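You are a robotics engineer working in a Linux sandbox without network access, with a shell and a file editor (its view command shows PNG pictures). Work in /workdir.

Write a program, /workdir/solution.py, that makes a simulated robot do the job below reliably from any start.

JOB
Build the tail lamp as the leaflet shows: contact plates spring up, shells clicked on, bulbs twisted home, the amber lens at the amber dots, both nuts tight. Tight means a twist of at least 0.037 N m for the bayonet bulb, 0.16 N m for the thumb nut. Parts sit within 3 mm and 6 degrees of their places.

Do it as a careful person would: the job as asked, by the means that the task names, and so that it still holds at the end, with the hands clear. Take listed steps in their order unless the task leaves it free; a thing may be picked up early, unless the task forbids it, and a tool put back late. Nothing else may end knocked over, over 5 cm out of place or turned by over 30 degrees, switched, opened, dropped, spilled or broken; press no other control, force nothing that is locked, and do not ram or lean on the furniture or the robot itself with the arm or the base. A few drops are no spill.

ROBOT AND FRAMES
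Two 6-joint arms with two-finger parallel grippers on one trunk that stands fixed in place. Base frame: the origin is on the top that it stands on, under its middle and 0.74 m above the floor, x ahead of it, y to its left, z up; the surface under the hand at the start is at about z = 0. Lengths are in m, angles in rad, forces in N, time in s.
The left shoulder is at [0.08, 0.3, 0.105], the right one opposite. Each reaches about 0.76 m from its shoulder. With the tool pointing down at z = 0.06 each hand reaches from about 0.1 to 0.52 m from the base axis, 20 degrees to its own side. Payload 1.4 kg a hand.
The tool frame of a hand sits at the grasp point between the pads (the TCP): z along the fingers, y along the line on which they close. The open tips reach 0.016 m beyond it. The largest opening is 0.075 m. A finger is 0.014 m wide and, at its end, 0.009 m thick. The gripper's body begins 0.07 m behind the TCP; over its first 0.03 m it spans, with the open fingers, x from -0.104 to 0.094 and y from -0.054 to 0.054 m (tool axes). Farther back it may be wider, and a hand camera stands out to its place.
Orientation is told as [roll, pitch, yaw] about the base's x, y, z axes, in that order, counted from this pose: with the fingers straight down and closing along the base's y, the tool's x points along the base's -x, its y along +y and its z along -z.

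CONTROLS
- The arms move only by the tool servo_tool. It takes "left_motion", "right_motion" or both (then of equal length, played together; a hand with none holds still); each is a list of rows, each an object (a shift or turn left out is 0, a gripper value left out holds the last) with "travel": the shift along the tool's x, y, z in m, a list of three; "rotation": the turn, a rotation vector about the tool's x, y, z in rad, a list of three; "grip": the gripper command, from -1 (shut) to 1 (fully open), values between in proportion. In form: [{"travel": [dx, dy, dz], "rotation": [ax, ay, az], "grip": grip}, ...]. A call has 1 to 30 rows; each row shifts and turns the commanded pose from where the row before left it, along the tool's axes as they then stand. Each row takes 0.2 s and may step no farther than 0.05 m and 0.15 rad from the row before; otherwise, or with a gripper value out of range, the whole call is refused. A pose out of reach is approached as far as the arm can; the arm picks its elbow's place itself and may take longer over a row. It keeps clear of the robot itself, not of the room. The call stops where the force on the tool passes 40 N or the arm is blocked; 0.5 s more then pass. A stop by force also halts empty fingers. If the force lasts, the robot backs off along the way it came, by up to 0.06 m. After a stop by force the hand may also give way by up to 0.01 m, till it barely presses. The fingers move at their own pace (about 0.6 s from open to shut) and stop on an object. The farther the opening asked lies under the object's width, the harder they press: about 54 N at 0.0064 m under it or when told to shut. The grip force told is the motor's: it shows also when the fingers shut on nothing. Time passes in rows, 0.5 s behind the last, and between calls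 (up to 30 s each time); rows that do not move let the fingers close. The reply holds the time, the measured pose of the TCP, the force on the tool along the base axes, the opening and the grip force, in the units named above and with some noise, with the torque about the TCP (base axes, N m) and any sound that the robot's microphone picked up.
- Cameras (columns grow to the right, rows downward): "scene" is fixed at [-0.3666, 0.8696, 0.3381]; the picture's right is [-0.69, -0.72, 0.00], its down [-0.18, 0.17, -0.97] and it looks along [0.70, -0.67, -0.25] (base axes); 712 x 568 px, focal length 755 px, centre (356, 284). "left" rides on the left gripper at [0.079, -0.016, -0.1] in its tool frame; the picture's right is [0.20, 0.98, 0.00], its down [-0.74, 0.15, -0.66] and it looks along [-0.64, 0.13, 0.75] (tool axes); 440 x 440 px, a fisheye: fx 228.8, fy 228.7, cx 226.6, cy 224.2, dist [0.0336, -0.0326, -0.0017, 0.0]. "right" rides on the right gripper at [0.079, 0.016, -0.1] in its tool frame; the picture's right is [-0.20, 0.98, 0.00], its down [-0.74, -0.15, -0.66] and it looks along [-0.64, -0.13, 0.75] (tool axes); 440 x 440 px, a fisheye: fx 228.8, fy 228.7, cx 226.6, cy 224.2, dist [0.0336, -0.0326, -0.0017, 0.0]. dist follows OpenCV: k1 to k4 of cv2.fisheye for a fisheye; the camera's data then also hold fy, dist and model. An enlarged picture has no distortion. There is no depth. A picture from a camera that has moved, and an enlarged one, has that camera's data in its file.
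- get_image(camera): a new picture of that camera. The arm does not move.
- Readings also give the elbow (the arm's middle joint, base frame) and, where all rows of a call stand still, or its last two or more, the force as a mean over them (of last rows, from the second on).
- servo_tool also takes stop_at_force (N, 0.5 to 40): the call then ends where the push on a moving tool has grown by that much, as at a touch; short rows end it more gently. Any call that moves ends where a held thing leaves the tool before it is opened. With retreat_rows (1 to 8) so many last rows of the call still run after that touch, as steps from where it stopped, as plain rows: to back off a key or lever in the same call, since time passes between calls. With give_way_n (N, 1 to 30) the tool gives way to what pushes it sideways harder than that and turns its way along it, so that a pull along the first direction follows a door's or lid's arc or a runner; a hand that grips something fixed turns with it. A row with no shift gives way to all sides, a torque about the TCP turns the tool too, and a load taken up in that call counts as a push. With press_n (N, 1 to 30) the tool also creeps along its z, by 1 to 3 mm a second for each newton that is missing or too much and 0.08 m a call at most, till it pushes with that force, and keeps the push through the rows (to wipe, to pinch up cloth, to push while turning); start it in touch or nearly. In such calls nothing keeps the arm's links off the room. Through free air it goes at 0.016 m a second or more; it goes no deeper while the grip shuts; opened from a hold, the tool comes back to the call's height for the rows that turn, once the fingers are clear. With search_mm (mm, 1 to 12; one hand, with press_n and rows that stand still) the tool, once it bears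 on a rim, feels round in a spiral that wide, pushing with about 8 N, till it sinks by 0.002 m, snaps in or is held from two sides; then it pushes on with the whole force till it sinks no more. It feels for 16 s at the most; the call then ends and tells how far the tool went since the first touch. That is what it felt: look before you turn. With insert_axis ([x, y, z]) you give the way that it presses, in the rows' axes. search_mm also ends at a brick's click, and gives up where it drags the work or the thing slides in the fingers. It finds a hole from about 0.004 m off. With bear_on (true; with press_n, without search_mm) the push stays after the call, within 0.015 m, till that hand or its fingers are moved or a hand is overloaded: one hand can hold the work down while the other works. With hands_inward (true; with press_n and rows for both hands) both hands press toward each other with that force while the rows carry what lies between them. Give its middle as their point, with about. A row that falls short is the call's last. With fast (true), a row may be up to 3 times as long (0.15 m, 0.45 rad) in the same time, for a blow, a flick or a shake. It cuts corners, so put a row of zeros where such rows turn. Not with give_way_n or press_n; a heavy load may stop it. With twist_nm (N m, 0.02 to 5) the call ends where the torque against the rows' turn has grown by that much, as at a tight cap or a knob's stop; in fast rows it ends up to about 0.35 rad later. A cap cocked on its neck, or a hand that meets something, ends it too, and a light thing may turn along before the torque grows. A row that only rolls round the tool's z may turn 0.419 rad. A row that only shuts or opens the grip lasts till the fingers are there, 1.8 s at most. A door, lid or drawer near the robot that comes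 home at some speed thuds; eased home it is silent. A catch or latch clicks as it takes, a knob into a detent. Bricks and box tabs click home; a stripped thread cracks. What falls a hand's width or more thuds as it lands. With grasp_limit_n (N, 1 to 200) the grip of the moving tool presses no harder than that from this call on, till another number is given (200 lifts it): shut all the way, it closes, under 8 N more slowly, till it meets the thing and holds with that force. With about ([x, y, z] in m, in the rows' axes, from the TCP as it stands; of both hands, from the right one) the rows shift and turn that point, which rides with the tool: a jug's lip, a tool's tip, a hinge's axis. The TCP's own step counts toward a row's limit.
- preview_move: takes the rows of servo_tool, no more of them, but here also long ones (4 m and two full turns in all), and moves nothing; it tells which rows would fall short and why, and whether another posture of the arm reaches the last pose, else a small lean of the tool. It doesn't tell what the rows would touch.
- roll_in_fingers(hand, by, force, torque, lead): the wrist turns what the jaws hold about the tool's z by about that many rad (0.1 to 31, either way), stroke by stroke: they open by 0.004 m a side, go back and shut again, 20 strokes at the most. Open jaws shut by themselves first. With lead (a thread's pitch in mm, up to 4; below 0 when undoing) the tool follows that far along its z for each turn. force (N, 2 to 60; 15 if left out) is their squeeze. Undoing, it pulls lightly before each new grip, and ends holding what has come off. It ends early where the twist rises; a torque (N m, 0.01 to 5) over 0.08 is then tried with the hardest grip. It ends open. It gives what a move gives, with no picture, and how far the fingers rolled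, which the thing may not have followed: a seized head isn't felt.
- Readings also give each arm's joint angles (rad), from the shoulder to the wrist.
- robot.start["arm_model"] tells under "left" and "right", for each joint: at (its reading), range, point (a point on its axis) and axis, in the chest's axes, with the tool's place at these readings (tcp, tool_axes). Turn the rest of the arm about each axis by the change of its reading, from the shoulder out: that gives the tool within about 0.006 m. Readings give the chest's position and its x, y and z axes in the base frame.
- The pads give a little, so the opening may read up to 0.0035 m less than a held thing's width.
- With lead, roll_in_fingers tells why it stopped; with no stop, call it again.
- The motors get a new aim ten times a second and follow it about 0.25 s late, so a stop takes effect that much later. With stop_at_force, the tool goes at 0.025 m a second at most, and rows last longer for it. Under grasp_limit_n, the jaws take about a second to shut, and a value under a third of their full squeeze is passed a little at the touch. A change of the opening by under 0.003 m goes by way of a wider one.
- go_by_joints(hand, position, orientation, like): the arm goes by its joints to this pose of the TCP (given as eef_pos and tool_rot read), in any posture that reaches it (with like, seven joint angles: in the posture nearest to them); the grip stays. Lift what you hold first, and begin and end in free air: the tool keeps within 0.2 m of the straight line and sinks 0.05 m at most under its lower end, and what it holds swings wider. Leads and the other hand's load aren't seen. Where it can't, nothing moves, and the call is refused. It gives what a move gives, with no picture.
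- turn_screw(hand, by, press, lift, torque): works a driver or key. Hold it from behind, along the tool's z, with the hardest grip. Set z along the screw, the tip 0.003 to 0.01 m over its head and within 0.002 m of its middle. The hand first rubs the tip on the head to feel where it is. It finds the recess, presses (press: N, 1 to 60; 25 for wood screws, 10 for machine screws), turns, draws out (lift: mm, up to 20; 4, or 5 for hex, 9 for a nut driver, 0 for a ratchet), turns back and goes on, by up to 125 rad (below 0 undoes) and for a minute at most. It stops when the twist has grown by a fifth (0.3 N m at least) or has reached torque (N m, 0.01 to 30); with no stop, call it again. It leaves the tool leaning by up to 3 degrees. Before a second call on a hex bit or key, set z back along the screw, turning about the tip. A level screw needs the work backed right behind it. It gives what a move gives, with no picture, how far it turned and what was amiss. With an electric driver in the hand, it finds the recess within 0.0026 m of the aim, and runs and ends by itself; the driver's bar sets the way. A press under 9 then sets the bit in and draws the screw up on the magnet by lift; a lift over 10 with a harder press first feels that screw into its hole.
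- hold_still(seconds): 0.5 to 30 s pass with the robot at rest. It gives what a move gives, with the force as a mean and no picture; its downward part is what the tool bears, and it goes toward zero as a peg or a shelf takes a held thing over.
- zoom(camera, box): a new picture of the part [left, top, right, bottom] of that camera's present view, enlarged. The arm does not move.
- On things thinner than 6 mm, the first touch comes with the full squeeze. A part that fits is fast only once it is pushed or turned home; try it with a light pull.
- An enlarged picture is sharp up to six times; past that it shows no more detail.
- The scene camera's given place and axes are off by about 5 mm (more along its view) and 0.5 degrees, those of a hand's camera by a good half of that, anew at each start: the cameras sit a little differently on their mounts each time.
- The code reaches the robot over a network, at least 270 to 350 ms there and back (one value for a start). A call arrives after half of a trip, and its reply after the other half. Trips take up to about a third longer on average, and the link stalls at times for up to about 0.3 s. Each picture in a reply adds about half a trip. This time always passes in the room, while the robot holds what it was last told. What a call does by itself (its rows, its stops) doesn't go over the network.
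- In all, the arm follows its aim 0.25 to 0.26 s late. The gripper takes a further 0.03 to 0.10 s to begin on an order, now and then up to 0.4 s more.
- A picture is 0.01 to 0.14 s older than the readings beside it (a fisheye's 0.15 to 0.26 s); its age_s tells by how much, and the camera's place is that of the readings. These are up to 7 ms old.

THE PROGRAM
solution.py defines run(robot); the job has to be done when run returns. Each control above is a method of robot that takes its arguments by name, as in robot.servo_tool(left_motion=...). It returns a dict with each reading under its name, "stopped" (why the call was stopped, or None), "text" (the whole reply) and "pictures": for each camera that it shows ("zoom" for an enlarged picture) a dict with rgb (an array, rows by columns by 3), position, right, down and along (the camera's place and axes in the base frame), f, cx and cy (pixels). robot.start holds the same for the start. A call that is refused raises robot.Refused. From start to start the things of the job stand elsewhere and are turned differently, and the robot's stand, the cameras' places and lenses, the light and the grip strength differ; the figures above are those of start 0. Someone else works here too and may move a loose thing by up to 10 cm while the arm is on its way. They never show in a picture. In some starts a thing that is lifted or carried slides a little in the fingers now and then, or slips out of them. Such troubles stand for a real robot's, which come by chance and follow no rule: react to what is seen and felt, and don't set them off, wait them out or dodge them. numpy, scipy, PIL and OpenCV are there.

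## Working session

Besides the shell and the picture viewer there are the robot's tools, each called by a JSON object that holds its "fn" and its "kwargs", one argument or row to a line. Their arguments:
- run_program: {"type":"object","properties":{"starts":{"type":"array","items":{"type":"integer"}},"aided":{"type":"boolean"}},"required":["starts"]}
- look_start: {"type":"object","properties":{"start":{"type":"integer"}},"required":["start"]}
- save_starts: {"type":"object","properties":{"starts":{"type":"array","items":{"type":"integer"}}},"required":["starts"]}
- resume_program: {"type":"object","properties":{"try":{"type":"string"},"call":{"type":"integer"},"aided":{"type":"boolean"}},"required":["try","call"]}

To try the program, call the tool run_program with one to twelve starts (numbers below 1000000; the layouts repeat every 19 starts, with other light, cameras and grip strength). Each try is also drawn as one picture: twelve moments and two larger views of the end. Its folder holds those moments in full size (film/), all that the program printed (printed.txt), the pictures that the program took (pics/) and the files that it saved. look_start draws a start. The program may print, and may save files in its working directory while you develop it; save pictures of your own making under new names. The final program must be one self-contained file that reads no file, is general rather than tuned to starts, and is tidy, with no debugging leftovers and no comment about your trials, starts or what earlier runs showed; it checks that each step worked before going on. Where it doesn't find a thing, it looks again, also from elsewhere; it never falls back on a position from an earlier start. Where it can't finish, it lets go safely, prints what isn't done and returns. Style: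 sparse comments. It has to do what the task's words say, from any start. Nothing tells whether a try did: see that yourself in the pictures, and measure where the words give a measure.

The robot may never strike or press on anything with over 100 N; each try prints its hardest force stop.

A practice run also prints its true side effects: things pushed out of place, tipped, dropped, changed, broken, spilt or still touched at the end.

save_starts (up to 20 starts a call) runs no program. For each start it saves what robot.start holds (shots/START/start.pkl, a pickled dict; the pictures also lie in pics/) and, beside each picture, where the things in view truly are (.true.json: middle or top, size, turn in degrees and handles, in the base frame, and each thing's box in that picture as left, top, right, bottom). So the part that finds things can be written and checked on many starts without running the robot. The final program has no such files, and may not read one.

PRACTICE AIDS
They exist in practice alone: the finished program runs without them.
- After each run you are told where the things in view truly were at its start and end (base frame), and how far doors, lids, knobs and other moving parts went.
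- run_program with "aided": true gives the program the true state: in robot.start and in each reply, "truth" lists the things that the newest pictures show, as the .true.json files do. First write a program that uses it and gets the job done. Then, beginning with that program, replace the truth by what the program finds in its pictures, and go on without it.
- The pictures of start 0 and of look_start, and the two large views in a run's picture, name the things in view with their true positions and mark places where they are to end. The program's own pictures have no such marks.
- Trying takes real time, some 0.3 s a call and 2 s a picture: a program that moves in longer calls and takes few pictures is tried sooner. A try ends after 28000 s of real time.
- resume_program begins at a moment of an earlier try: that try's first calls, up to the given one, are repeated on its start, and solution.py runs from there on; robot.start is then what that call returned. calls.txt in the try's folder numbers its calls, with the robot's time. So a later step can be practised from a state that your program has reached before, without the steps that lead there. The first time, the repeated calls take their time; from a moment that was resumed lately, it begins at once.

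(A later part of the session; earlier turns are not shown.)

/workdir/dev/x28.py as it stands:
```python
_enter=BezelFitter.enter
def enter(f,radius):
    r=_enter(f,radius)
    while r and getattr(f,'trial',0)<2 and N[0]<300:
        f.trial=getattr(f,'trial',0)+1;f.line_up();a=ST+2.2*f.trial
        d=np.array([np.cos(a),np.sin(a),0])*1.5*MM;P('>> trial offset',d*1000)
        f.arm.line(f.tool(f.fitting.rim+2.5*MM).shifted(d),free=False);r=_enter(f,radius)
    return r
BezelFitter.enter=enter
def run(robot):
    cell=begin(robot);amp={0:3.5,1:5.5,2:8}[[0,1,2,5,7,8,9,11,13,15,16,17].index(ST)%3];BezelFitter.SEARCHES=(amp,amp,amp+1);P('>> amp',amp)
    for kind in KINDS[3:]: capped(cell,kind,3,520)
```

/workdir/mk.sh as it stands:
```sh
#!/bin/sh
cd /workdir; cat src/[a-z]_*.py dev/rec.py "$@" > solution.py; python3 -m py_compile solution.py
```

```bash
cd /workdir; cat src/m_fit.py src/n_job.py
```

```text
# ---------------------------------------------------------------- fitting a part into the lamp

class Fitter:
    """Sets the part in a hand into its place at y along the lamp."""
    SEARCHES = (3, 4, 5)

    def __init__(self, move, y):
        self.move, self.arm, self.cell, self.y = move, move.arm, move.arm.cell, y
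        self.thing, self.kind, self.fitting = self.arm.held, self.arm.held.kind, self.arm.held.kind.fitting
        self.spin = Pose(self.cell.belief.lamp().R.T @ move.goal.R)

    def place(self, height, state=None):
        return self.cell.belief.lamp(state) @ Pose(p=[0, self.y * MM, height])

    def tool(self, height, turn=0.0):
        """The tool's pose with the part's foot at a height over its place, turned clockwise."""
        return self.place(height) @ self.spin @ Pose(rot(-EZ * turn)) @ self.arm.grasp.inv

    @property
    def held(self):
        return self.arm.tool @ self.arm.grasp

    @property
    def height(self):
        return self.held.p[2]

    def heard(self, sound):
        return self.cell.sounds[-1:] == [sound]

    def close_view(self, view):
        return self.arm.zoom(self.held(np.vstack(self.thing.model.solids())), 9 * MM)

    def look(self):
        """Measures the lamp and the held part."""
        view = self.arm.look()
        self.arm.sight_lamp(view)
        if not sight_held(self.arm, self.close_view(view), known=True):
            raise Failed(f"the {self.kind.name} is not to be seen in the hand")

    def approach(self, aside=0.0):
        arm, halts = self.arm, self.fitting.halts
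        arm.travel(above(arm, self.tool(halts[0] - 0.01).shifted(-EX * aside), halts[0]))
        self.look()
        if halts[0] > self.fitting.rim + 0.025:
            arm.line(above(arm, self.tool(halts[0] - 4 * MM), 0))
        for height in halts[1:]:
            arm.line(self.tool(height), step=3 * MM)
            self.look()

    def line_up(self):
        """To just over the rim, straight up first if the part is below it."""
        arm, over = self.arm, self.tool(self.fitting.rim + 7 * MM)
        risen = Pose(over.R, flat(arm.tool.p) + EZ * over.p[2])
        arm.line(*[risen] * int(arm.tool.p[2] < over.p[2] - 4 * MM), over, step=4 * MM)
        self.look()
        arm.settle(self.tool(self.fitting.rim + 2.5 * MM))
        self.cell.sounds.clear()

    def press(self):
        self.arm.press(self.fitting.push, self.fitting.rim - self.fitting.bears + 4 * MM)

    def enter(self, radius):
        """Presses the part down and feels round if it is stuck; tells whether it is in."""
        self.press()
        if self.height > self.fitting.inside:
            self.arm.seek(8, radius)
            sight_held(self.arm)
            return self.height < self.fitting.inside + 0.5 * MM
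        return True

    def fasten(self):
        return True

    def sits_well(self):
        """Looks at a part that has been let go; only one that is plainly seen amiss is not believed to be in."""
        seat = self.thing.pose
        self.arm.sight_lamp()
        if not sight_thing(self.arm, self.thing, 5 * MM, askew=True):
            return True
        error = self.thing.pose.minus(seat)
        return norm(error[:2]) < 3.5 * MM and error[2] < 4.5 * MM and norm(error[3:5]) < 4 * DEG

    def run(self):
        self.approach()
        for radius in self.SEARCHES:
            self.line_up()
            if self.enter(radius):
                break
        else:
            raise Failed(f"the {self.kind.name} does not go into its place")
        self.thing.pose = self.place(self.fitting.rest) @ self.spin
        try:
            self.thing.firm = self.fasten()
        finally:
            let_go(self.arm, self.thing)
        if self.sits_well():
            self.thing.seat, self.thing.pose = self.y, self.place(self.fitting.rest) @ self.spin


class ShellFitter(Fitter):
    """A shell is on once it has clicked."""
    SEARCHES = (4, 6, 6, 6)

    def enter(self, radius):
        self.press()
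        if not self.heard("snap"):
            self.arm.seek(self.fitting.push, radius)
        if not self.heard("snap") and self.height < self.fitting.inside:
            self.arm.press(22)
        return self.heard("snap")

    def sits_well(self):
        return self.heard("snap")


class BezelFitter(Fitter):
    """The bezel fits closely round the lenses and tips in the fingers where it catches, so it is pressed lightly."""
    SEARCHES = (5, 6, 7)

    def close_view(self, view):
        return view

    def approach(self, aside=0.09):
        super().approach(aside)

    def enter(self, radius):
        arm, fitting, sway = self.arm, self.fitting, 0.0
        for _ in range(10):
            before = self.height
            arm.press(fitting.push, 0.012, sway)
            self.look()
            tilt = angle(self.held.z, EZ)
            if self.height < fitting.inside and tilt < 1.5 * DEG:
                return True
            if tilt > 5 * DEG:
                return False
            sway = radius * MM * (before - self.height < 8 * MM or tilt > 1.5 * DEG)
            if not sway:
                arm.line(self.tool(self.height), free=False)
        return False


class TwistFitter(Fitter):
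    """Turns a part home once it is in. Its mark is what it goes on, at a height, with the kind of part round that."""
    MARK = None

    def close_view(self, view):
        arm, (mark, height, kind) = self.arm, self.MARK
        view = arm.zoom(np.vstack([self.held(np.vstack(self.thing.model.solids())),
                                   self.place(height)(np.vstack(mark.solids()))]), 5 * MM)
        under = min((thing for thing in self.cell.things if thing.kind is kind and thing.seat is not None),
                    key=lambda thing: abs(thing.seat - self.y), default=None)
        arm.calibrate(arm.unblocked(view, under), mark, lambda state: self.place(height, state), 20)
        return view

    def turn(self, level, start, end, sink=0.0, **options):
        """Turns the hand about the part, sinking on the way; tells at which angle a twist stopped it, if one did."""
        angles = np.linspace(start, end, int(abs(end - start) / 0.135) + 2)
        tools = [self.tool(height, turn) for height, turn in zip(np.linspace(level, level - sink, len(angles)), angles)]
        if self.arm.trace(tools[1:], **options):
            return angles[np.argmax([np.trace(tool.R @ self.arm.tool.R.T) for tool in tools])]
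        return None

    def fasten(self):
        """Turns stroke by stroke till a fresh grip meets the twist at once, then on till the fingers slip."""
        arm, twist, fitting, grasp = self.arm, self.kind.twist, self.fitting, self.move.grasp
        reach = longest_stroke(arm, self.cell.room(self.thing), self.place(fitting.rest), grasp)[2]
        reach = np.clip(reach, 0.8, twist.least + 50 * DEG)
        first, turned = self.height, 0.0

        def sunk(angle):
            return min(twist.pitch * angle / (2 * np.pi), fitting.bears - fitting.rest)
        for stroke in range(int(twist.most / reach) + 4):
            push = {} if stroke else arm.pushing(fitting.push)
            stop = self.turn(first - sunk(turned), 0, reach, sunk(turned + reach) - sunk(turned) + 0.5 * MM,
                             free=False, twist_nm=twist.torque, **push)
            if stop is not None and stop < 30 * DEG and turned > twist.least:
                self.turn(self.height, stop, stop + 15 * DEG, free=False)
                return True
            turned += reach if stop is None else stop
            if stroke == 0:
                first = np.clip(self.height + sunk(turned), fitting.bears - 2 * MM, fitting.bears + 1.5 * MM)
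            arm.grip(grasp.width + 9 * MM)
            arm.grasp = self.move.hold.inv
            self.turn(first - sunk(turned), reach if stop is None else stop, 0)
            arm.grip(0, grasp_limit_n=self.kind.squeeze)
            if not holds(arm, grasp.width):
                raise Failed(f"the {self.kind.name} has come off")
        return False

    def sits_well(self):
        return True


class BulbFitter(TwistFitter):
    MARK = SHELL, SOCKET.fitting.rest, SOCKET

    def fasten(self):
        """Clicks the shell back on if the twist has freed it."""
        tight = super().fasten()
        for force in (10, 20):
            if self.heard("pop"):
                self.arm.relax()
                self.arm.press(force)
        return tight and not self.heard("pop")


class NutFitter(TwistFitter):
    MARK = STUD, 0.0, FRAME
    SEARCHES = (0, 4, 4, 5)

    def enter(self, radius):
        """A nut is on its stud if it cannot be drawn aside."""
        arm = self.arm
        self.press()
        if radius:
            arm.seek(8, radius)
            sight_held(arm)
        start = arm.tool
        arm.line(start.shifted(self.place(0).R[:, 1] * np.sign(self.y) * 0.012 + EZ * 0.5 * MM), step=4 * MM, free=False)
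        caught = norm(arm.tool.p - start.p) < 7 * MM
        if caught:
            arm.line(start, free=False)
        return caught


FITTERS = {SHELL: ShellFitter, BULB: BulbFitter, BEZEL: BezelFitter, NUT: NutFitter}


# ---------------------------------------------------------------- the job

def empty_places(cell, kind):
    return [y for y in kind.places if not any(thing.kind is kind and thing.seat == y for thing in cell.things)]


def choose(cell, kind):
    """The next part and its place: the farthest place and the nearest part, but others after a setback."""
    empty = empty_places(cell, kind)
    alike = sorted((thing for thing in cell.things if thing.seat is None and thing.kind.shade == kind.shade
                    and (thing.kind is kind or not thing.sure)), key=lambda thing: (thing.kind is not kind, -thing.votes))
    if not alike:
        return None, None
    loose = [thing for thing in alike[:len(empty)] if thing.kind is alike[0].kind and thing.votes >= 0.5 * alike[0].votes]
    for thing, y in itertools.product(loose, empty):
        if norm(flat(thing.middle - cell.seat(kind, y).p)) < 0.03:
            return thing, y
    empty.sort(key=lambda y: -norm(cell.seat(kind, y).p - np.mean([thing.middle for thing in loose], 0)))
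    thing = min(loose, key=lambda thing: norm(thing.middle - cell.seat(kind, empty[0]).p) - 0.1 * thing.sure
                + thing.setbacks // 2)
    return thing, empty[thing.setbacks // 2 % len(empty)]


def find_move(cell, thing, seat):
    """Plans the next move. With none, what is in the way is looked at, and later less room is asked for."""
    room = cell.room(thing)
    spots = cell.spots(room, thing)
    for _ in range(1 + min(thing.setbacks // 2, 2)):
        move = plan(cell.arms, room, thing, seat, spots)
        if np.isfinite(move.cost):
            return move
        room.field += 2.5 * MM
    thing.sure = False
    for other in cell.things[:]:
        near = min(norm(flat(other.middle - place)) for place in (thing.middle, seat.p)) < 0.08
        if near and other is not thing and not other.sure and not cell.is_spurious(other):
            examine(cell, other)
    raise Failed(f"the {thing.kind.name} cannot be reached")


def advance(cell, thing, y):
    """Takes a part across the table toward its place, or fits it."""
    lowest = thing.points[:, 2].min()
    origin = thing.pose = thing.pose.shifted(-EZ * lowest * (lowest < 4 * MM))
    move = find_move(cell, thing, cell.seat(thing.kind, y))
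    try:
        take(cell, thing, move)
        if move.final:
            FITTERS.get(thing.model, Fitter)(move, y).run()
        else:
            put_down(move.arm, move.goal)
    except Failed:
        recover(cell, thing, move, origin)
        raise


def fill(cell, kind):
    trouble = None
    for _ in range(10 + 10 * len(kind.places)):
        if not empty_places(cell, kind):
            return
        thing, y = choose(cell, kind)
        try:
            if thing is None:
                survey(cell)
            elif not thing.sure:
                examine(cell, thing)
            else:
                advance(cell, thing, y)
        except Failed as error:
            trouble = error
            if thing is not None:
                thing.setbacks += 1
    if empty_places(cell, kind):
        raise trouble or Failed(f"no {kind.name} is to be found")


def run(robot):
    cell = Cell(robot)
    try:
        for arm in cell.arms:
            arm.sight_fingers(arm.view(robot.start["pictures"][arm.hand]))
        survey(cell, first=True)
        for kind in KINDS:
            fill(cell, kind)
    except Failed as error:
        print("Stopped:", error)
    for arm in cell.arms:
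        if not arm.parked:
            with contextlib.suppress(Failed):
                cell.park(arm)
    undone = [f"{len(empty_places(cell, kind))} x {kind.name}" for kind in KINDS if empty_places(cell, kind)]
    undone += [f"a {thing.kind.name} may not be tight" for thing in cell.things if thing.seat is not None and not thing.firm]
    print("Not done: " + ", ".join(undone) if undone else "The tail lamp is built.")
```

```bash
cd /workdir; cat src/d_kinds.py src/h_plan.py src/i_cell.py src/l_handle.py
```

```text
# ---------------------------------------------------------------- the kinds of part and how each is held

# pose: the tool in the part's frame; spins: how many turns about the part's axis give the same grasp.
Grasp = namedtuple("Grasp", "pose width spins cost")


def grasp(contact, lean, depth, width, spins=24, turn=0, cost=0.0):
    """Closes along the part's y turned by turn, leaning about that line, the contact depth beyond the TCP."""
    R = rot(EZ * turn * DEG) @ rot(-EY * lean * DEG) @ TOOL_DOWN
    pose = Pose(R, (np.array(contact) - R[:, 2] * depth) * MM)
    return Grasp(pose, width * MM, spins, cost + min(abs(lean) / 30, 1.3) ** 2)


def side_grasps(high, low, depth, width, turns=(0, 180)):
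    """Grasps all round a toppled part: at height high from its top's side, at low from its foot's."""
    leans = [*range(35, 61, 3), *range(65, 116, 10), *range(120, 146, 3), 160, 180]
    return [grasp((0, 0, high if a < 90 else low), k * a, depth, width, 1, turn)
            for a in leans for k in (-1, 1) for turn in turns]


LEANS = (0, 10, -10, 20, -20, 30, -30, 37, -37, 43)

# places: y along the lamp (mm); shade: its colour; squeeze: N; lying: its tilt (degrees) when it lies on its side.
Kind = namedtuple("Kind", "name model places shade grasps side_grasps squeeze lying fitting twist")
# Heights of its foot: where to look on the way down, at the rim it must pass, where it comes to bear,
# the most that counts as in, and when home; push: N.
Fitting = namedtuple("Fitting", "halts rim bears inside rest push")
# least and most: how far it may take to turn home; torque: what counts as tight; pitch: m a turn.
Twist = namedtuple("Twist", "least most torque pitch")


def fitting(halts, heights, push):
    return Fitting(np.array(halts) * MM, *np.array(heights) * MM, push)


CONTACT = Kind("contact plate", PLATE, SOCKETS, "dark",
               [grasp((-3, 0, 12.5 + abs(a) / 14), a, 9, 0.7, 1, turn) for a in LEANS for turn in (90, 270)]
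               + [grasp((-3, 0, 12.5), a, 10, 28.6, 1, turn, 3.0) for a in LEANS[:7] for turn in (0, 180)],
               side_grasps(1.8, 1.8, 11.5, 26.5, (0, 90, 180, 270)), 200, None, fitting([36], (22.5, 20, 21, 20), 4), None)
SOCKET = Kind("socket shell", SHELL, SOCKETS, "slate", [grasp((0, 0, 15 + abs(a) / 15), a, 9, 38) for a in LEANS],
              side_grasps(15, 8, 9, 38), 200, 90, fitting([48], (34.5, 16, 19, 16), 10), None)
LIGHT = Kind("bulb", BULB, SOCKETS, "brass", [grasp((0, 0, 27), a, 9, 19) for a in LEANS], side_grasps(27, 27, 11.5, 19),
             16, 85.5, fitting([63], (50, 36.5, 39.5, 34.5), 4), Twist(70 * DEG, 330 * DEG, 0.07, 8 * MM))
AMBER, RED, WHITE = (Kind(name + " lens", LENS, (y,), name, [grasp((0, 0, 25), a, 4, 45.5) for a in LEANS],
                          side_grasps(25, 25, 6, 45.5), 25, 97, fitting([80], (39, 16, 18, 16), 4), None)
                     for name, y in zip(("amber", "red", "white"), SOCKETS))
FRAME = Kind("bezel", BEZEL, (0,), "grey",
             [grasp((0, y, 2.5), a, 10 - abs(a) / 15, 58, 2, 90, (y / 18) ** 2) for a in LEANS for y in (0, 33, -33, 66, -66)],
             [], 200, None, fitting([88, 70], (53, 23, 25.5, 23), 2), None)
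THUMB = Kind("thumb nut", NUT, STUDS, "brass", [grasp((0, 0, 10.5 + abs(a) / 15), a, 10, 23.6) for a in LEANS],
             side_grasps(12, 7, 11.5, 23.6), 35, 90, fitting([56], (38, 34, 36, 28), 4),
             Twist(1000 * DEG, 4000 * DEG, 0.18, 1 * MM))
KINDS = (CONTACT, SOCKET, LIGHT, AMBER, RED, WHITE, FRAME, THUMB)


def resting(model, R):
    """The model turned by R, on the table with its middle over the origin."""
    return Pose(R, -flat(R @ model.middle) - EZ * (np.vstack(model.solids()) @ R[2]).min())


class Thing:
    """A part on the table or in the lamp. It is sure once it has been recognised from close by."""

    def __init__(self, kind, pose, votes=0.0):
        self.kind, self.pose, self.votes = kind, pose, votes
        self.seat, self.sure, self.firm, self.tried, self.setbacks = None, False, True, [], 0

    @property
    def model(self):
        return self.kind.model

    @property
    def middle(self):
        return self.pose(self.model.middle)

    @property
    def points(self):
        return self.pose(np.vstack(self.model.solids()))

    @property
    def top(self):
        return self.points[:, 2].max()

    @property
    def upright(self):
        return angle(self.pose.z, EZ) < 45 * DEG


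# ---------------------------------------------------------------- planning

class Room:
    """Distances to all that stands on the table, below zero inside it, from a map of heights."""
    CELL, LEVEL, CORNER, SHAPE = 3 * MM, 5 * MM, np.array([-0.15, -0.96]), (640, 320)

    def __init__(self, heights):
        layers, blocked, above = [], None, np.float32(1)
        for level in np.arange(0, 0.15, self.LEVEL):
            free = np.uint8(heights <= level + MM)
            if blocked is None or (free != blocked).any():
                outside, inside = (cv2.distanceTransform(mask, cv2.DIST_L2, 5) for mask in (free, 1 - free))
                blocked, distance = free, (outside - np.maximum(inside - 1, 0)) * self.CELL
            above = np.minimum(distance, np.maximum(above, 0) + self.LEVEL)
            layers.append(above)
        self.field = np.array(layers) - self.CELL / 2
        self.near = cv2.dilate(heights, np.ones((29, 29)))

    @classmethod
    def cells(cls, points):
        return (points[..., :2] - cls.CORNER) / cls.CELL

    @classmethod
    def index(cls, points):
        i = np.clip(np.nan_to_num(np.round(cls.cells(points))), 0, np.array(cls.SHAPE[::-1]) - 1).astype(int)
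        return i[..., 1], i[..., 0]

    @classmethod
    def under(cls, corners):
        mask = np.zeros(cls.SHAPE, np.uint8)
        return cv2.fillConvexPoly(mask, cv2.convexHull(np.int32(np.round(cls.cells(corners) * 8))), 1, shift=3) > 0

    @classmethod
    def add(cls, heights, corners):
        np.maximum(heights, corners[:, 2].max(), out=heights, where=cls.under(corners))

    def gaps(self, points):
        level = np.clip(np.nan_to_num(points[..., 2]) / self.LEVEL, 0, len(self.field) - 1).astype(int)
        return self.field[(level, *self.index(points))]

    def wrist_gaps(self, link, q):
        """How far the wrist's motors are above what stands near them."""
        _, _, points, axes = link.chain(q)
        motors = np.stack([points[..., 3, :], points[..., 4, :], points[..., 4, :] + 0.06 * axes[..., 4, :]], -2)
        return (motors[..., 2] - 0.045 - self.near[self.index(motors)]).min(-1)


def strain(arm, room, tools, opening, lift):
    """The costs of tool poses that are reached from lift above: infinite where out of reach or in something's way."""
    cost = np.full(tools.p.shape[:-1], np.inf)
    corners = hull(opening)
    tips = corners[:, 2] > 0
    floor = tools.R[..., 2, :] @ corners.T + tools.p[..., 2:] - 5 * MM * ~tips
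    left = (floor.min(-1) > 0) & (tools.z[..., 2] < -0.4)
    low, high = (arm.joints(tools.R[left], tools.p[left] + EZ * up) for up in (0, lift))
    margin = np.minimum(arm.link.margin(low), arm.link.margin(high))
    reached = margin > 2 * DEG
    left[left], q, margin = reached, low[reached], margin[reached]
    points = corners @ tools.R[left].transpose(0, 2, 1) + tools.p[left][:, None]
    gap = np.minimum(room.gaps(points) - 2 * MM * ~tips, np.where(tips, 1, floor[left] + 3 * MM)).min(1)
    cost[left] = (3 * np.exp(-margin / (4 * DEG)) + 4 * np.exp(-gap / (4 * MM)) + 0.05 * q[:, 5] ** 2
                  + np.where((gap > 1 * MM) & (room.wrist_gaps(arm.link, q) > 0), 0, np.inf))
    return cost


def opened(grasp, slack=10 * MM):
    return min(grasp.width + slack, OPENING)


def best_pick(arm, room, thing, grasp):
    """The cheapest way to take a thing with one of a grasp's spins: cost, tool pose in its frame, and opening."""
    spins = turns(grasp.spins if thing.upright else min(grasp.spins, 2)) @ grasp.pose
    tools = thing.pose @ spins
    doubts = sum(3 * np.exp(((tools.R * R).sum((1, 2)) - 3) / 0.15) for hand, R in thing.tried if hand == arm.hand)
    options = []
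    for slack, extra in ((22 * MM, 0), (11 * MM, 0.7)):
        costs = strain(arm, room, tools, opened(grasp, slack), 0.02) + extra + doubts
        options.append((costs.min(), spins[np.argmin(costs)], opened(grasp, slack)))
    return min(options, key=lambda option: option[0])


def longest_stroke(arm, room, seat, grasp):
    """For turning a part clockwise on its seat: the cost, the part's pose to begin at and the angle."""
    goals = seat @ turns(48)[::-1]
    tools = goals @ grasp.pose
    costs = strain(arm, room, tools, opened(grasp, 0), 0.016)
    order = np.argsort(np.nan_to_num(arm.joints(tools.R, tools.p)[:, 5], nan=9))
    runs = []
    for start in order[costs[order] < 5]:
        fine = np.roll(costs < 5, -start)
        runs.append((np.argmin(fine), start))
    count, start = max(runs, default=(0, 0))
    stroke = min(count - 1, 26) * 2 * np.pi / 48
    return (costs[start] / 3 + (2 / stroke) ** 2 if stroke > 0.5 else np.inf), goals[start], stroke


def best_end(arm, room, kind, seat, grasp):
    """The cheapest way to hold a part on its seat: the cost and the part's pose."""
    if kind.twist:
        return longest_stroke(arm, room, seat, grasp)[:2] if grasp is kind.grasps[0] else (np.inf, seat)
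    if not any(grasp is other for other in kind.grasps):
        return np.inf, seat
    goals = seat @ turns(2 if kind is FRAME else 24)
    costs = strain(arm, room, goals @ grasp.pose, opened(grasp), kind.fitting.halts[0] - kind.fitting.rest - 4 * MM)
    return costs.min(), goals[np.argmin(costs)]


def ways_to_lie(thing):
    """Poses to let a thing go in, each with the number of the pose it comes to rest in and a cost."""
    def way(R, end, cost=0.0, fall=0):
        return resting(thing.model, R).shifted(EZ * fall * MM), end, cost
    ways = [way(np.eye(3), 0)]
    if not thing.upright:
        heading = unit(flat(thing.pose.R[:, 1 if abs(thing.pose.R[2, 1]) < 0.7 else 0]))
        ways.append(way(np.array([heading, np.cross(EZ, heading), EZ]) @ thing.pose.R, 1))
        if thing.kind is CONTACT:
            ways += [way(rot(axis * k * a * DEG), 0, (a / 45) ** 4 + fall / 4, fall) for axis in (EX, EY) for k in (-1, 1)
                     for a, fall in ((20, 0), (45, 0), (54, 0), (62, 0), (54, 8), (60, 14))]
        elif thing.pose.z[2] < -0.7:
            ways += [way(rot(EY * thing.kind.lying * DEG), 2, fall / 4, fall) for fall in (0, 10)]
    poses, ends, costs = zip(*ways)
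    return stack(poses), np.array(ends), np.array(costs)


# hold: the tool's pose in the part's frame; goal: the part's pose when it is let go, on its seat if final.
Move = namedtuple("Move", "cost arm grasp hold opening goal final")


def plan(arms, room, thing, seat, spots):
    """The first move of the cheapest way to the seat; on the way the part may be put down at some of the spots."""
    kind = thing.kind
    options = [(arm, grasp) for arm in arms for grasp in kind.grasps + ([] if thing.upright else kind.side_grasps)]
    picks = [best_pick(arm, room, thing, grasp) for arm, grasp in options]
    ends = [best_end(arm, room, kind, seat, grasp) for arm, grasp in options]
    own = np.array([grasp.cost for _, grasp in options])
    to_take, to_end = np.array([pick[0] for pick in picks]) + own, np.array([end[0] for end in ends])

    def move(i, cost, goal, final):
        (arm, grasp), (_, hold, opening) = options[i], picks[i]
        return Move(to_take[i] + cost, arm, grasp, hold, opening, goal @ grasp.pose @ hold.inv, final)
    best = np.argmin(to_take + to_end)
    direct = move(best, *ends[best], True)
    if direct.cost < 5 or len(spots) == 0:
        return direct

    ways, lands, extra = ways_to_lie(thing)
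    places = stack([Pose(p=spot) for spot in spots])[:, None] @ turns(18) @ ways[:, None, None]
    handling = np.array([strain(arm, room, places @ grasp.pose, opened(grasp), 0.02) for arm, grasp in options])
    detour = 4 + 3 * (norm(spots - thing.middle) + norm(spots - seat.p) - norm(thing.middle - seat.p))
    to_go = to_end
    for _ in range(3):
        onward = (handling + (own + to_go)[:, None, None, None]).min(0)
        if kind.lying:
            level = np.abs(ways.z[:, 2]) > 0.9
            onward[level] = onward[level].min(-1, keepdims=True)
        total = (handling + onward[lands] + extra[:, None, None] + detour[:, None]).reshape(len(options), -1)
        to_go = np.minimum(to_end, total.min(1))
    best = np.argmin(to_take + total.min(1))
    goal = places[np.unravel_index(np.argmin(total[best]), places.p.shape[:-1])]
    return min(direct, move(best, total[best].min(), goal, False), key=lambda option: option.cost)
# ---------------------------------------------------------------- the robot and its table

GROUND = np.dstack([Room.CORNER + np.dstack(np.meshgrid(*map(np.arange, Room.SHAPE[::-1]))) * Room.CELL, np.zeros(Room.SHAPE)])


class Cell:
    def __init__(self, robot):
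        start = robot.start
        links = {hand: Linkage(start["arm_model"][hand], np.array(start["chest position"])) for hand in HANDS}
        mounts = {hand: read_pose(start, hand).inv @ View(start["pictures"][hand]).told for hand in HANDS}
        self.robot, self.belief, self.things, self.sounds = robot, Calibration(links, mounts), [], []
        self.arms = [Arm(self, hand, start) for hand in HANDS]
        self.fixtures, self.bare = np.zeros(Room.SHAPE, np.float32), np.zeros(Room.SHAPE, bool)
        self.robot_parts = [spokes(16) * 0.065 + EZ * 0.04, spokes(16) * 0.04 + EZ]
        for link in links.values():
            self.robot_parts += [link.base + spokes(16) * 0.06 + EZ * 0.16, link.base + block((-36, -100, 0), (36, 100, 22))]

    def call(self, name, **arguments):
        try:
            reply = getattr(self.robot, name)(**arguments)
        except self.robot.Refused as refusal:
            raise Failed(f"a call was refused: {refusal}") from refusal
        self.sounds += re.findall(r"\b(snap|pop|crack)\b", " ".join(re.findall(r"heard: (.*)", reply["text"])))
        for arm in self.arms:
            arm.update(reply)
        return reply

    def span(self):
        """The range of y that the arms keep to: their own places and the work round the jig."""
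        return min(self.belief.lamp().p[1] - 0.62, -0.45), max(self.belief.lamp().p[1] + 0.65, 0.45)

    def is_spurious(self, thing):
        """Whether a thing was seldom seen and the job has no part of its colour left over for it."""
        alike = [other for other in self.things if other.kind.shade == thing.kind.shade and other.votes > thing.votes]
        return thing.votes < 0.5 and len(alike) >= sum(len(kind.places) for kind in KINDS if kind.shade == thing.kind.shade)

    def room(self, without=None):
        heights, lamp = self.fixtures.copy(), self.belief.lamp()
        if without is not None:
            heights[Room.under(without.middle + spokes(12) * min(without.model.radius + 6 * MM, 0.04)) & (heights < 0.02)] = 0
        low, high = self.span()
        heights[(GROUND[..., 1] < low) | (GROUND[..., 1] > high + 0.1)] = 1
        solids = [lamp(block((-52, -165, 0), (52, 165, 8))), lamp(block((-29, -140, 0), (29, 140, 15.5)))]
        solids += [lamp(block((-3, y - 3, 0), (3, y + 3, 37))) for y in STUDS]
        for thing in self.things:
            if thing is not without and not self.is_spurious(thing):
                solids += [thing.pose(solid) for solid in thing.model.solids()]
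        for corners in solids + self.robot_parts:
            Room.add(heights, corners)
        return Room(heights)

    def seat(self, kind, y):
        return self.belief.lamp() @ Pose(p=[0, y * MM, kind.fitting.rest])

    def spots(self, room, thing):
        """Free places on the table where a part can be put down, spread out from it to the lamp and beyond."""
        if thing.kind is FRAME:
            return np.zeros((0, 3))
        free = np.minimum(cv2.distanceTransform(np.uint8(self.bare), cv2.DIST_L2, 5) * Room.CELL, room.field[0])
        reach = np.min([norm(GROUND - arm.link.base) for arm in self.arms], 0)
        worth = np.minimum(free - thing.model.radius, 0.045) * (reach > 0.19) * (reach < 0.5) * (GROUND[..., 0] > 0.12)
        worth -= 0.03 * np.minimum(norm(GROUND - thing.middle), norm(GROUND - self.belief.lamp().p)) * (worth > 0)
        spots = []
        while worth.max() > 0.012 and len(spots) < (40 if thing.upright else 14):
            spots.append(GROUND.reshape(-1, 3)[worth.argmax()])
            worth[norm(GROUND - spots[-1]) < (0.04 if thing.upright else 0.08)] = 0
        return np.array(spots).reshape(-1, 3)

    def viewpoint(self, target, distance, used=()):
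        """An arm and a pose with a clear view of a point, from another side than the camera places used."""
        room, choices = self.room(), []
        for arm in self.arms:
            out = unit(flat(target - arm.link.base))
            tools, costs = [], []
            for turn, lean, ahead in itertools.product(range(-105, 106, 35), range(-20, 61, 10), (0.0, 0.4)):
                R = rot(EZ * np.arctan2(out[1], out[0])) @ rot(-EY * lean * DEG) @ rot(EZ * turn * DEG) @ TOOL_DOWN
                tool = Pose(R, target - R @ unit([0.2 - ahead, 0, 1]) * distance)
                sight = target - tool(self.belief.mounts[arm.hand].p)
                repeat = sum(4 * np.exp(-(angle(sight, target - place) / 0.5) ** 2) for place in used)
                tools.append(tool)
                costs.append(((angle(sight, -EZ) - 0.55) / 0.3) ** 2 + (turn / 90) ** 2 + ahead + repeat
                             + 100 * max(0.08 - tool.p[2], 0) + 3 * norm(flat(target - arm.link.base)) + 0.3 * arm.parked)
            costs = costs + strain(arm, room, stack(tools), OPENING, 0)
            choices.append((costs.min(), arm, tools[np.argmin(costs)]))
        cost, arm, tool = min(choices, key=lambda choice: choice[0])
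        if np.isinf(cost):
            raise Failed("a place cannot be looked at")
        return arm, tool

    def park(self, arm):
        """Folds an arm up, swung as far from the other one as there is room."""
        side, (low, high) = np.sign(arm.link.base[1]), self.span()
        room = min(arm.link.base[1] - low if side < 0 else high - arm.link.base[1], 0.4)
        swing = np.arcsin(np.clip((room - 0.1) / 0.3, 0, 0.95))
        arm.travel(self.belief.tool(arm.hand, np.r_[side * swing, np.radians([-10, 99, 90, 0, 0])]), OPENING)
        arm.parked = True

    def engage(self, arm):
        """Makes way for an arm."""
        for other in self.arms:
            if other is not arm and not other.parked:
                self.park(other)
        arm.parked = False




# ---------------------------------------------------------------- handling parts

def above(arm, tool, height):
    """The pose over a tool pose at which the hand and its load are at a height."""
    return arm.belief.tool(arm.hand, arm.raised(tool, height, arm.body()))


def holds(arm, width):
    return arm.held is not None and abs(arm.opening + 1.5 * MM - width) < 4 * MM


def take(cell, thing, move):
    arm, name = move.arm, thing.kind.name
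    cell.engage(arm)
    thing.tried.append((arm.hand, (thing.pose @ move.hold).R))
    arm.travel(above(arm, thing.pose @ move.hold, thing.top + 0.015), move.opening)
    if not sight_thing(arm, thing, 15 * MM):
        raise Failed(f"the {name} is not where it was")
    tool = thing.pose @ move.hold
    up = unit(EZ - tool.R[:, 1] * tool.R[2, 1])
    arm.line(tool.shifted(up * (10 * MM + max(thing.top - tool(EZ * 0.016)[2] - 0.015, 0))), step=8 * MM)
    if not sight_thing(arm, thing, 5 * MM):
        raise Failed(f"the {name} is not where it was")
    tool = thing.pose @ move.hold
    arm.line(tool.shifted(up * 5 * MM), tool, step=5 * MM)
    if norm(tool.minus(arm.tool)[:3]) > 1.5 * MM:
        arm.line(tool)
    arm.grip(0, grasp_limit_n=thing.kind.squeeze)
    arm.held, arm.grasp = thing, move.hold.inv
    if holds(arm, move.grasp.width):
        arm.line(arm.tool.shifted(EZ * 0.022), step=6 * MM)
        if sight_held(arm) and norm((arm.grasp @ move.hold).p) < 9 * MM:
            thing.tried = []
            return
        arm.line(tool.shifted(EZ * 2 * MM), step=6 * MM, free=False)
    arm.held, thing.pose = None, tool @ move.hold.inv
    raise Failed(f"the fingers missed the {name}")


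def let_go(arm, thing):
    """Opens the hand a little and lifts it clear of a thing."""
    arm.held = None
    arm.grip(min(arm.opening + 14 * MM, OPENING))
    arm.line(above(arm, arm.tool, thing.top + 0.012), step=8 * MM)


def put_down(arm, goal):
    thing = arm.held
    arm.travel(goal.shifted(EZ * 0.02) @ arm.grasp.inv)
    sight_held(arm, known=True)
    if goal(np.vstack(thing.model.solids()))[:, 2].min() > 3 * MM and not thing.upright:
        arm.line(goal @ arm.grasp.inv, step=5 * MM)
    else:
        arm.line(goal.shifted(EZ * 6 * MM) @ arm.grasp.inv, step=5 * MM)
        arm.press(3, 0.012)
    thing.pose, thing.sure = arm.tool @ arm.grasp, False
    let_go(arm, thing)


def free_place(cell, arm):
    """Where the held thing is most easily put down as it is held, if anywhere."""
    thing, room = arm.held, cell.room(arm.held)
    spots = cell.spots(room, thing)
    if len(spots):
        goals = stack([Pose(p=spot) for spot in spots])[:, None] @ turns(12) @ resting(thing.model, thing.pose.R)
        costs = strain(arm, room, goals @ arm.grasp.inv, arm.opening + 14 * MM, 0.02) + 5 * norm(goals.p - thing.pose.p)
        if np.isfinite(costs.min()):
            return goals[np.unravel_index(np.argmin(costs), costs.shape)]
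    return None


def recover(cell, thing, move, origin):
    """After a mishap: leaves the hand empty and clear, and the thing to be looked at anew."""
    arm, thing.sure = move.arm, False
    for back in (False, True):
        if holds(arm, move.grasp.width) and (thing.kind is not CONTACT or sight_held(arm)):
            thing.pose = arm.tool @ arm.grasp
            with contextlib.suppress(Failed):
                return put_down(arm, origin if back else free_place(cell, arm) or origin)
    if arm.held:
        thing.pose = Pose(p=flat(arm.tool(arm.grasp.p))) if thing.kind is not FRAME else arm.tool @ arm.grasp
        if holds(arm, move.grasp.width) and thing.kind is not CONTACT:
            arm.press(3, 0.06)
    let_go(arm, thing)
```

```bash
cd /workdir; cat dev/rec.py; cat dev/off.py; cat lg.sh ev.sh; ls runs | tail -5
```

```text
# ---- development recorder
import pickle, time, os
from PIL import Image
np.set_printoptions(linewidth=200,suppress=True,precision=1)
LOG=open('log.txt','w');N=[0];CPU=[0];SC=np.array([MM]*3+[DEG]*3)
def P(*a): print(N[0],*a,file=LOG,flush=True)
_call=Cell.call
def _c(self,name,**k):
    CPU[0]=time.process_time()
    try: r=_call(self,name,**k)
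    except Failed as e: P('REFUSED',name,e);raise
    N[0]+=1
    if name not in('get_image','zoom'):
        h=k.get('hand') or ('left' if 'left_motion' in k else 'right');a=self.arms[HANDS.index(h)]
        extra=[l for l in r['text'].split('\n') if l and not l.startswith(('left_','right_','t:','chest','left joint','right joint'))]
        opt={x:y for x,y in k.items() if not x.endswith('motion') and x not in('hand','insert_axis')};extra=[l for l in extra if not l.startswith(('stopped','stops so far'))]
        a.torque=np.array(r.get(h+'_ft_torque',[0,0,0]))
        if name=='go_by_joints': P('  sync',h[0],a.tool.p*1000,r['stopped'] or '',extra or '')
        elif name!='preview_move': P(' ',h[0],len(k.get(h+'_motion',[])),'t%.0f'%r['t'],a.tool.p*1000,'F',np.round(r[h+'_wrist_force']).astype(int),'Tz%.2f'%a.torque[2],'w%.1f'%(a.opening*1000),opt or '',r['stopped'] or '',extra or '')
    elif 'heard' in r['text']: P('  pic',[l for l in r['text'].split('\n') if 'heard' in l])
    return r
Cell.call=_c
def _draw(v,model,pose,text):
    k=440/v.size.max();im=cv2.resize((255*(v.rgb/255)**.7*(1-.3*v.hidden[...,None])).astype('uint8'),None,fx=k,fy=k)
    for u in in_picture(v,model,pose)[1]: cv2.circle(im,tuple(np.round(((u+.5)*k-.5)*16).astype(int).tolist()),8,(255,0,255),-1,cv2.LINE_AA,4)
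    cv2.putText(im,text,(3,14),0,.45,(255,255,0),1,cv2.LINE_AA);return im
_locate=locate
def locate(view,model,pose,prior,across,deep=0.,turn=0.):
    f=_locate(view,model,pose,prior,across,deep,turn);name={id(SHELL):'shell',id(LENS):'lens',id(BULB):'bulb',id(NUT):'nut',id(STUD):'stud'}.get(id(model),type(model).__name__)
    P('   fit',name,'%.2f'%f.share,f.count,f.pose.p*1000,'d',f.pose.minus(pose)/SC)
    os.makedirs('fit',exist_ok=True);Image.fromarray(_draw(view,model,f.pose,'%d %s %.2f'%(N[0],name,f.share))).save('fit/%03d_%s.jpg'%(N[0],name),quality=88)
    pickle.dump((view.pose.R,view.pose.p,f.pose.R,f.pose.p,pose.R,pose.p,np.packbits(view.hidden),prior,across,deep),open('fit/%03d_%s.pkl'%(N[0],name),'wb'))
    return f
NAMED={'bulb contact plate':CONTACT,'socket shell':SOCKET,'bayonet bulb':LIGHT,'amber lens':AMBER,'red lens':RED,'white lens':WHITE,'bezel':FRAME,'thumb nut':THUMB}
def checkpoint(cell,name):
    b=cell.belief;T=lambda p:p and (p.R,p.p)
    d=dict(n=N[0],x=b.x,P=b.P,start=cell.start0,things=[(t.kind.name,T(t.pose),t.seat,t.sure,t.votes,t.tried) for t in cell.things],fix=cell.fixtures,bare=cell.bare,
           arms=[(T(a.aim),T(a.read),a.q,a.opening,a.held and cell.things.index(a.held),T(a.grasp),a.table,a.parked) for a in cell.arms])
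    pickle.dump(d,open('ck_%s.pkl'%name,'wb'));P('== checkpoint',name,'cpu %.0f'%CPU[0])
def restore(robot,path):
    d=pickle.load(open('/workdir/runs/'+path,'rb'))
    class R: start=d['start']
    cell=Cell(R);cell.robot=robot;cell.start0=d['start'];cell.belief.x,cell.belief.P=d['x'],d['P'];N[0]=d['n'];cell.fixtures,cell.bare=d['fix'],d['bare'];K={k.name:k for k in KINDS}
    for n,p,*s in d['things']: t=Thing(K[n],Pose(*p));t.seat,t.sure,t.votes,t.tried=s;cell.things.append(t)
    for a,(aim,read,q,o,h,g,a.table,a.parked) in zip(cell.arms,d['arms']):
        a.aim,a.read,a.q,a.opening=Pose(*aim),Pose(*read),q,o;a.held=None if h is None else cell.things[h];a.grasp=g and Pose(*g)
    return cell
def wrap(owner,name,before=None,after=None):
    d=owner if isinstance(owner,dict) else None;f=d[name] if d else getattr(owner,name)
    def g(*a,**k):
        if before: before(*a,**k)
        try: r=f(*a,**k)
        except Failed as e:
            if not hasattr(e,'told'): e.told=1;P('FAILED in',name,e)
            raise
        if after: after(r,*a,**k)
        return r
    if d: d[name]=g
    else: setattr(owner,name,g)
TRUE={}
def _truth(r,cell,*a,**k):
    tr=r.get('truth') or []
    if isinstance(tr,dict): tr=tr['things']
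    if a[0] in('get_image','zoom'):
        TRUE['all']=tr
        for t in tr:
            if 'back' in t['name']: TRUE['back']=np.array(t['centre'])*[1,1,0]
wrap(Cell,'call',after=_truth)
def T(f,tag,new=False):
    arm=f.arm
    if new and TRUE.get('all'): arm.cell.call('get_image',camera=arm.hand)
    s=TRUE.get('back',arm.cell.belief.lamp().p)+[0,f.y*MM,0];pose=arm.tool@arm.grasp;est=arm.belief.lamp().inv(pose.p)-[0,f.y*MM,0]
    tr=[(*np.round((np.array(t['centre'])-s)*1000).astype(int).tolist()[:2],round(t['foot_top_z'][0]*1000),t['yaw'],t['tilt']) for t in TRUE.get('all',[]) if norm((np.array(t['centre'])-s)[:2])<.025 and NAMED.get(t['name']) is f.kind]
    P('>>',tag,f.kind.name.replace(' ','_'),f.y,arm.hand[0],'est',est*1000,'tilt %.0f'%(angle(pose.z,EZ)/DEG),'true',*(tr[0] if tr else ''),*([(int(round((t['centre'][0]-s[0])*1000)),int(round((t['centre'][1]-s[1])*1000)),round(t['foot_top_z'][0]*1000),t['tilt']) for t in TRUE.get('all',[]) if 'lens' in t['name']] if f.kind is FRAME else []))
def _turn(r,f,h,a,b,*x,**k):
    arm=f.arm
    if b>a:
        P('>> stroke %.0f'%(b/DEG),'stop',None if r is None else round(r/DEG),'Tz %.2f'%arm.torque[2],'off',(arm.tool(arm.grasp.p)-f.place(h).p)*1000)
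        f.n=getattr(f,'n',0)+1
        if r is not None or f.n%4==1: T(f,'turned',True)
G=globals()
wrap(Cell,'__init__',after=lambda r,c,robot:setattr(c,'start0',{k:v for k,v in robot.start.items() if k!='truth'}))
wrap(Fitter,'look',after=lambda r,f:T(f,'look'));wrap(TwistFitter,'turn',after=_turn);wrap(Fitter,'sits_well',after=lambda r,f:P('>> sits',r,f.thing.pose.minus(f.place(f.fitting.rest)@f.spin)/SC))
for _c_ in (Fitter,ShellFitter,BezelFitter,NutFitter): wrap(_c_,'enter',after=lambda r,f,*a:T(f,'entered' if r else 'STUCK',True))
wrap(Fitter,'press',after=lambda r,f:T(f,'pressed',True));wrap(TwistFitter,'fasten',after=lambda r,f:P('>> tight',r))
wrap(Fitter,'run',after=lambda r,f:(T(f,'LEFT',True),checkpoint(f.cell,'%s%d'%(f.kind.name.split()[-1],f.y))))
wrap(G,'take',lambda c,t,m:P('## take',t.kind.name,t.middle*1000,'tilt %.0f'%(angle(t.pose.z,EZ)/DEG),m.arm.hand,'cost %.1f lean %.0f'%(m.cost,angle(m.hold.z,-EZ)/DEG),'final' if m.final else ('to',m.goal.p*1000,int(angle(m.goal.z,EZ)/DEG))))
wrap(G,'examine',lambda c,t:P('## examine',t.kind.name,t.middle*1000,'%.2f'%t.votes));wrap(G,'recognise',after=lambda r,*a:P('   recognised',r[0] and r[0].name,'%.2f'%r[1].share,r[0] and (r[1].pose.p*1000,int(angle(r[1].pose.z,EZ)/DEG))))
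wrap(G,'survey',lambda *a,**k:P('## survey'),lambda r,c,**k:(P([(t.kind.name.split()[-1],round(float(t.votes),2),*np.int32(t.middle/MM)[:2].tolist()) for t in c.things]),checkpoint(c,'survey')))
for _n in('advance','put_down'): wrap(G,_n)
wrap(Arm,'travel')
wrap(G,'recover',lambda *a:P('## recover'))
wrap(Arm,'settle',after=lambda r,a,g,*x,**k:P('   settled',a.tool.minus(g)/SC,'lead',a.lead/SC))
def which(robot):
    if not os.path.exists('/tmp/cams.pkl'): return -1
    return int(np.argmin(norm(pickle.load(open('/tmp/cams.pkl','rb'))-robot.start['pictures']['scene']['position'])))
def capped(cell,kind,most=5,calls=900):
    n=0
    while empty_places(cell,kind):
        n+=1
        if n>most*len(kind.places)+5 or N[0]>calls: P('STOPPED budget',kind.name);return False
        thing,y=choose(cell,kind)
        try:
            if thing is None: survey(cell)
            elif not thing.sure: examine(cell,thing)
            else: advance(cell,thing,y)
        except Failed:
            if thing is not None: thing.setbacks+=1
    return True
def begin(robot):
    global ST
    cell=Cell(robot);ST=which(robot);P('start',ST)
    for arm in cell.arms: arm.sight_fingers(arm.view(robot.start["pictures"][arm.hand]))
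    survey(cell,first=True);return cell
# offline: cell from a checkpoint with a kinematic robot
exec(open('/workdir/dev/dv.py').read())
import os
os.makedirs('/tmp/off',exist_ok=True);os.chdir('/tmp/off')
_r=open('/workdir/dev/rec.py').read();N=[0];SC=np.array([MM]*3+[DEG]*3)
exec(_r[_r.index('def restore'):_r.index('def wrap')])
class Kin:
    class Refused(Exception): pass
    def __init__(s): s.trail=[];s.t=0
    def servo_tool(s,**k):
        h='left' if 'left_motion' in k else 'right';a=s.cell.arms[HANDS.index(h)];p=s.pose.setdefault(h,a.aim);w=a.opening
        for row in k[h+'_motion']:
            p=p@Pose(rot(row['rotation']),row['travel']);s.trail.append((h,a.link.joints(p.R,p.p)))
            if 'grip' in row: w=(row['grip']+1)/2*.075
        s.pose[h]=p
        return {'t':0,'stopped':None,'text':'',h+'_eef_pos':p.p,h+'_tool_rot':Rotation.from_matrix(p.R@TOOL_DOWN).as_euler('xyz'),h+'_grip_width':w,h+'_wrist_force':[0]*3,h+'_ft_torque':[0]*3}
def ck(path):
    r=Kin();c=restore(r,path);r.cell=c;r.pose={};return c
def pic(run,name):
    m=json.load(open(f'/workdir/runs/{run}/pics/{name}.json'));return m
def put_at_picture(cell,run,name,hand):
    m=pic(run,name);a=cell.arms[HANDS.index(hand)];cam=Pose(np.array([m['right'],m['down'],m['along']]).T,m['position'])
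    a.is_at(cam@cell.belief.mounts[hand].inv);a.aim=a.read;return a
def show_room(cell,out='/tmp/a.png',without=None,pts=None,box=(0,.75,-.8,.8)):
    room=cell.room(without);h=np.zeros(Room.SHAPE)
    for k in range(len(room.field)): h[room.field[k]<=0]=k+1
    im=cv2.applyColorMap(np.uint8(np.sqrt(h/30)*255),cv2.COLORMAP_VIRIDIS)[...,::-1].copy();im[cell.bare&(h==0)]=(200,200,200)
    if pts is not None: im[Room.index(np.array(pts))]=(255,0,0)
    (x0,y0),(x1,y1)=np.int32(Room.cells(np.array([[box[0],box[2]],[box[1],box[3]]])));im=im[y0:y1,x0:x1].transpose(1,0,2)[::-1,::-1]
    Image.fromarray(cv2.resize(im,None,fx=2,fy=2,interpolation=cv2.INTER_NEAREST)).save(out)
NAMED={'bulb contact plate':CONTACT,'socket shell':SOCKET,'bayonet bulb':LIGHT,'amber lens':AMBER,'red lens':RED,'white lens':WHITE,'bezel':FRAME,'thumb nut':THUMB}
def start(st): return pickle.load(open(f'/workdir/shots/{st}/start.pkl','rb'))
def truth(st):
    seen={}
    for f in glob.glob(f'/workdir/shots/{st}/**/*.true.json',recursive=True):
        d=json.load(open(f))
        for t in (d['things'] if isinstance(d,dict) else d): seen[(t['name'],*t.get('centre',t.get('top',())))]=t
    return list(seen.values())
#!/bin/sh
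# lg.sh RUN FROM TO
awk -v a=${2:-0} -v b=${3:-99999} '$1>=a && $1<=b' runs/$1/log.txt | sed -e "s/, 'insert_axis.*]}/}/" -e "s/np.float[0-9]*//g; s/array//g; s/[(),']//g" -e 's/  */ /g' -e 's/\.0 / /g; s/\[ /[/g; s/servo //; s/\. / /g; s/\[stops so far.*//' | cut -c1-${W:-170}
#!/bin/sh
# ev.sh RUN FROM TO : events only
W=${W:-170} ./lg.sh $1 $2 $3 | grep -E '>>|##|FAILED|STOPPED|recognised|heard|Error' | grep -vE "${X:->> look|>> LEFT}" | sed -e 's/toolx \[[^]]*\]//'
026_start6
026_start7
026_start8
026_start9
027_start3
```

```bash
cd /workdir; ls -la /tmp/cams.pkl; ./mk.sh dev/x28.py; python3 -m pyflakes solution.py 2>/dev/null | head; df -h /workdir | tail -1
```

```text
-rw-r--r-- 1 agent agent 609 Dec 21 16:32 /tmp/cams.pkl
/dev/vda        252G  2.8G   79G   4% /
```

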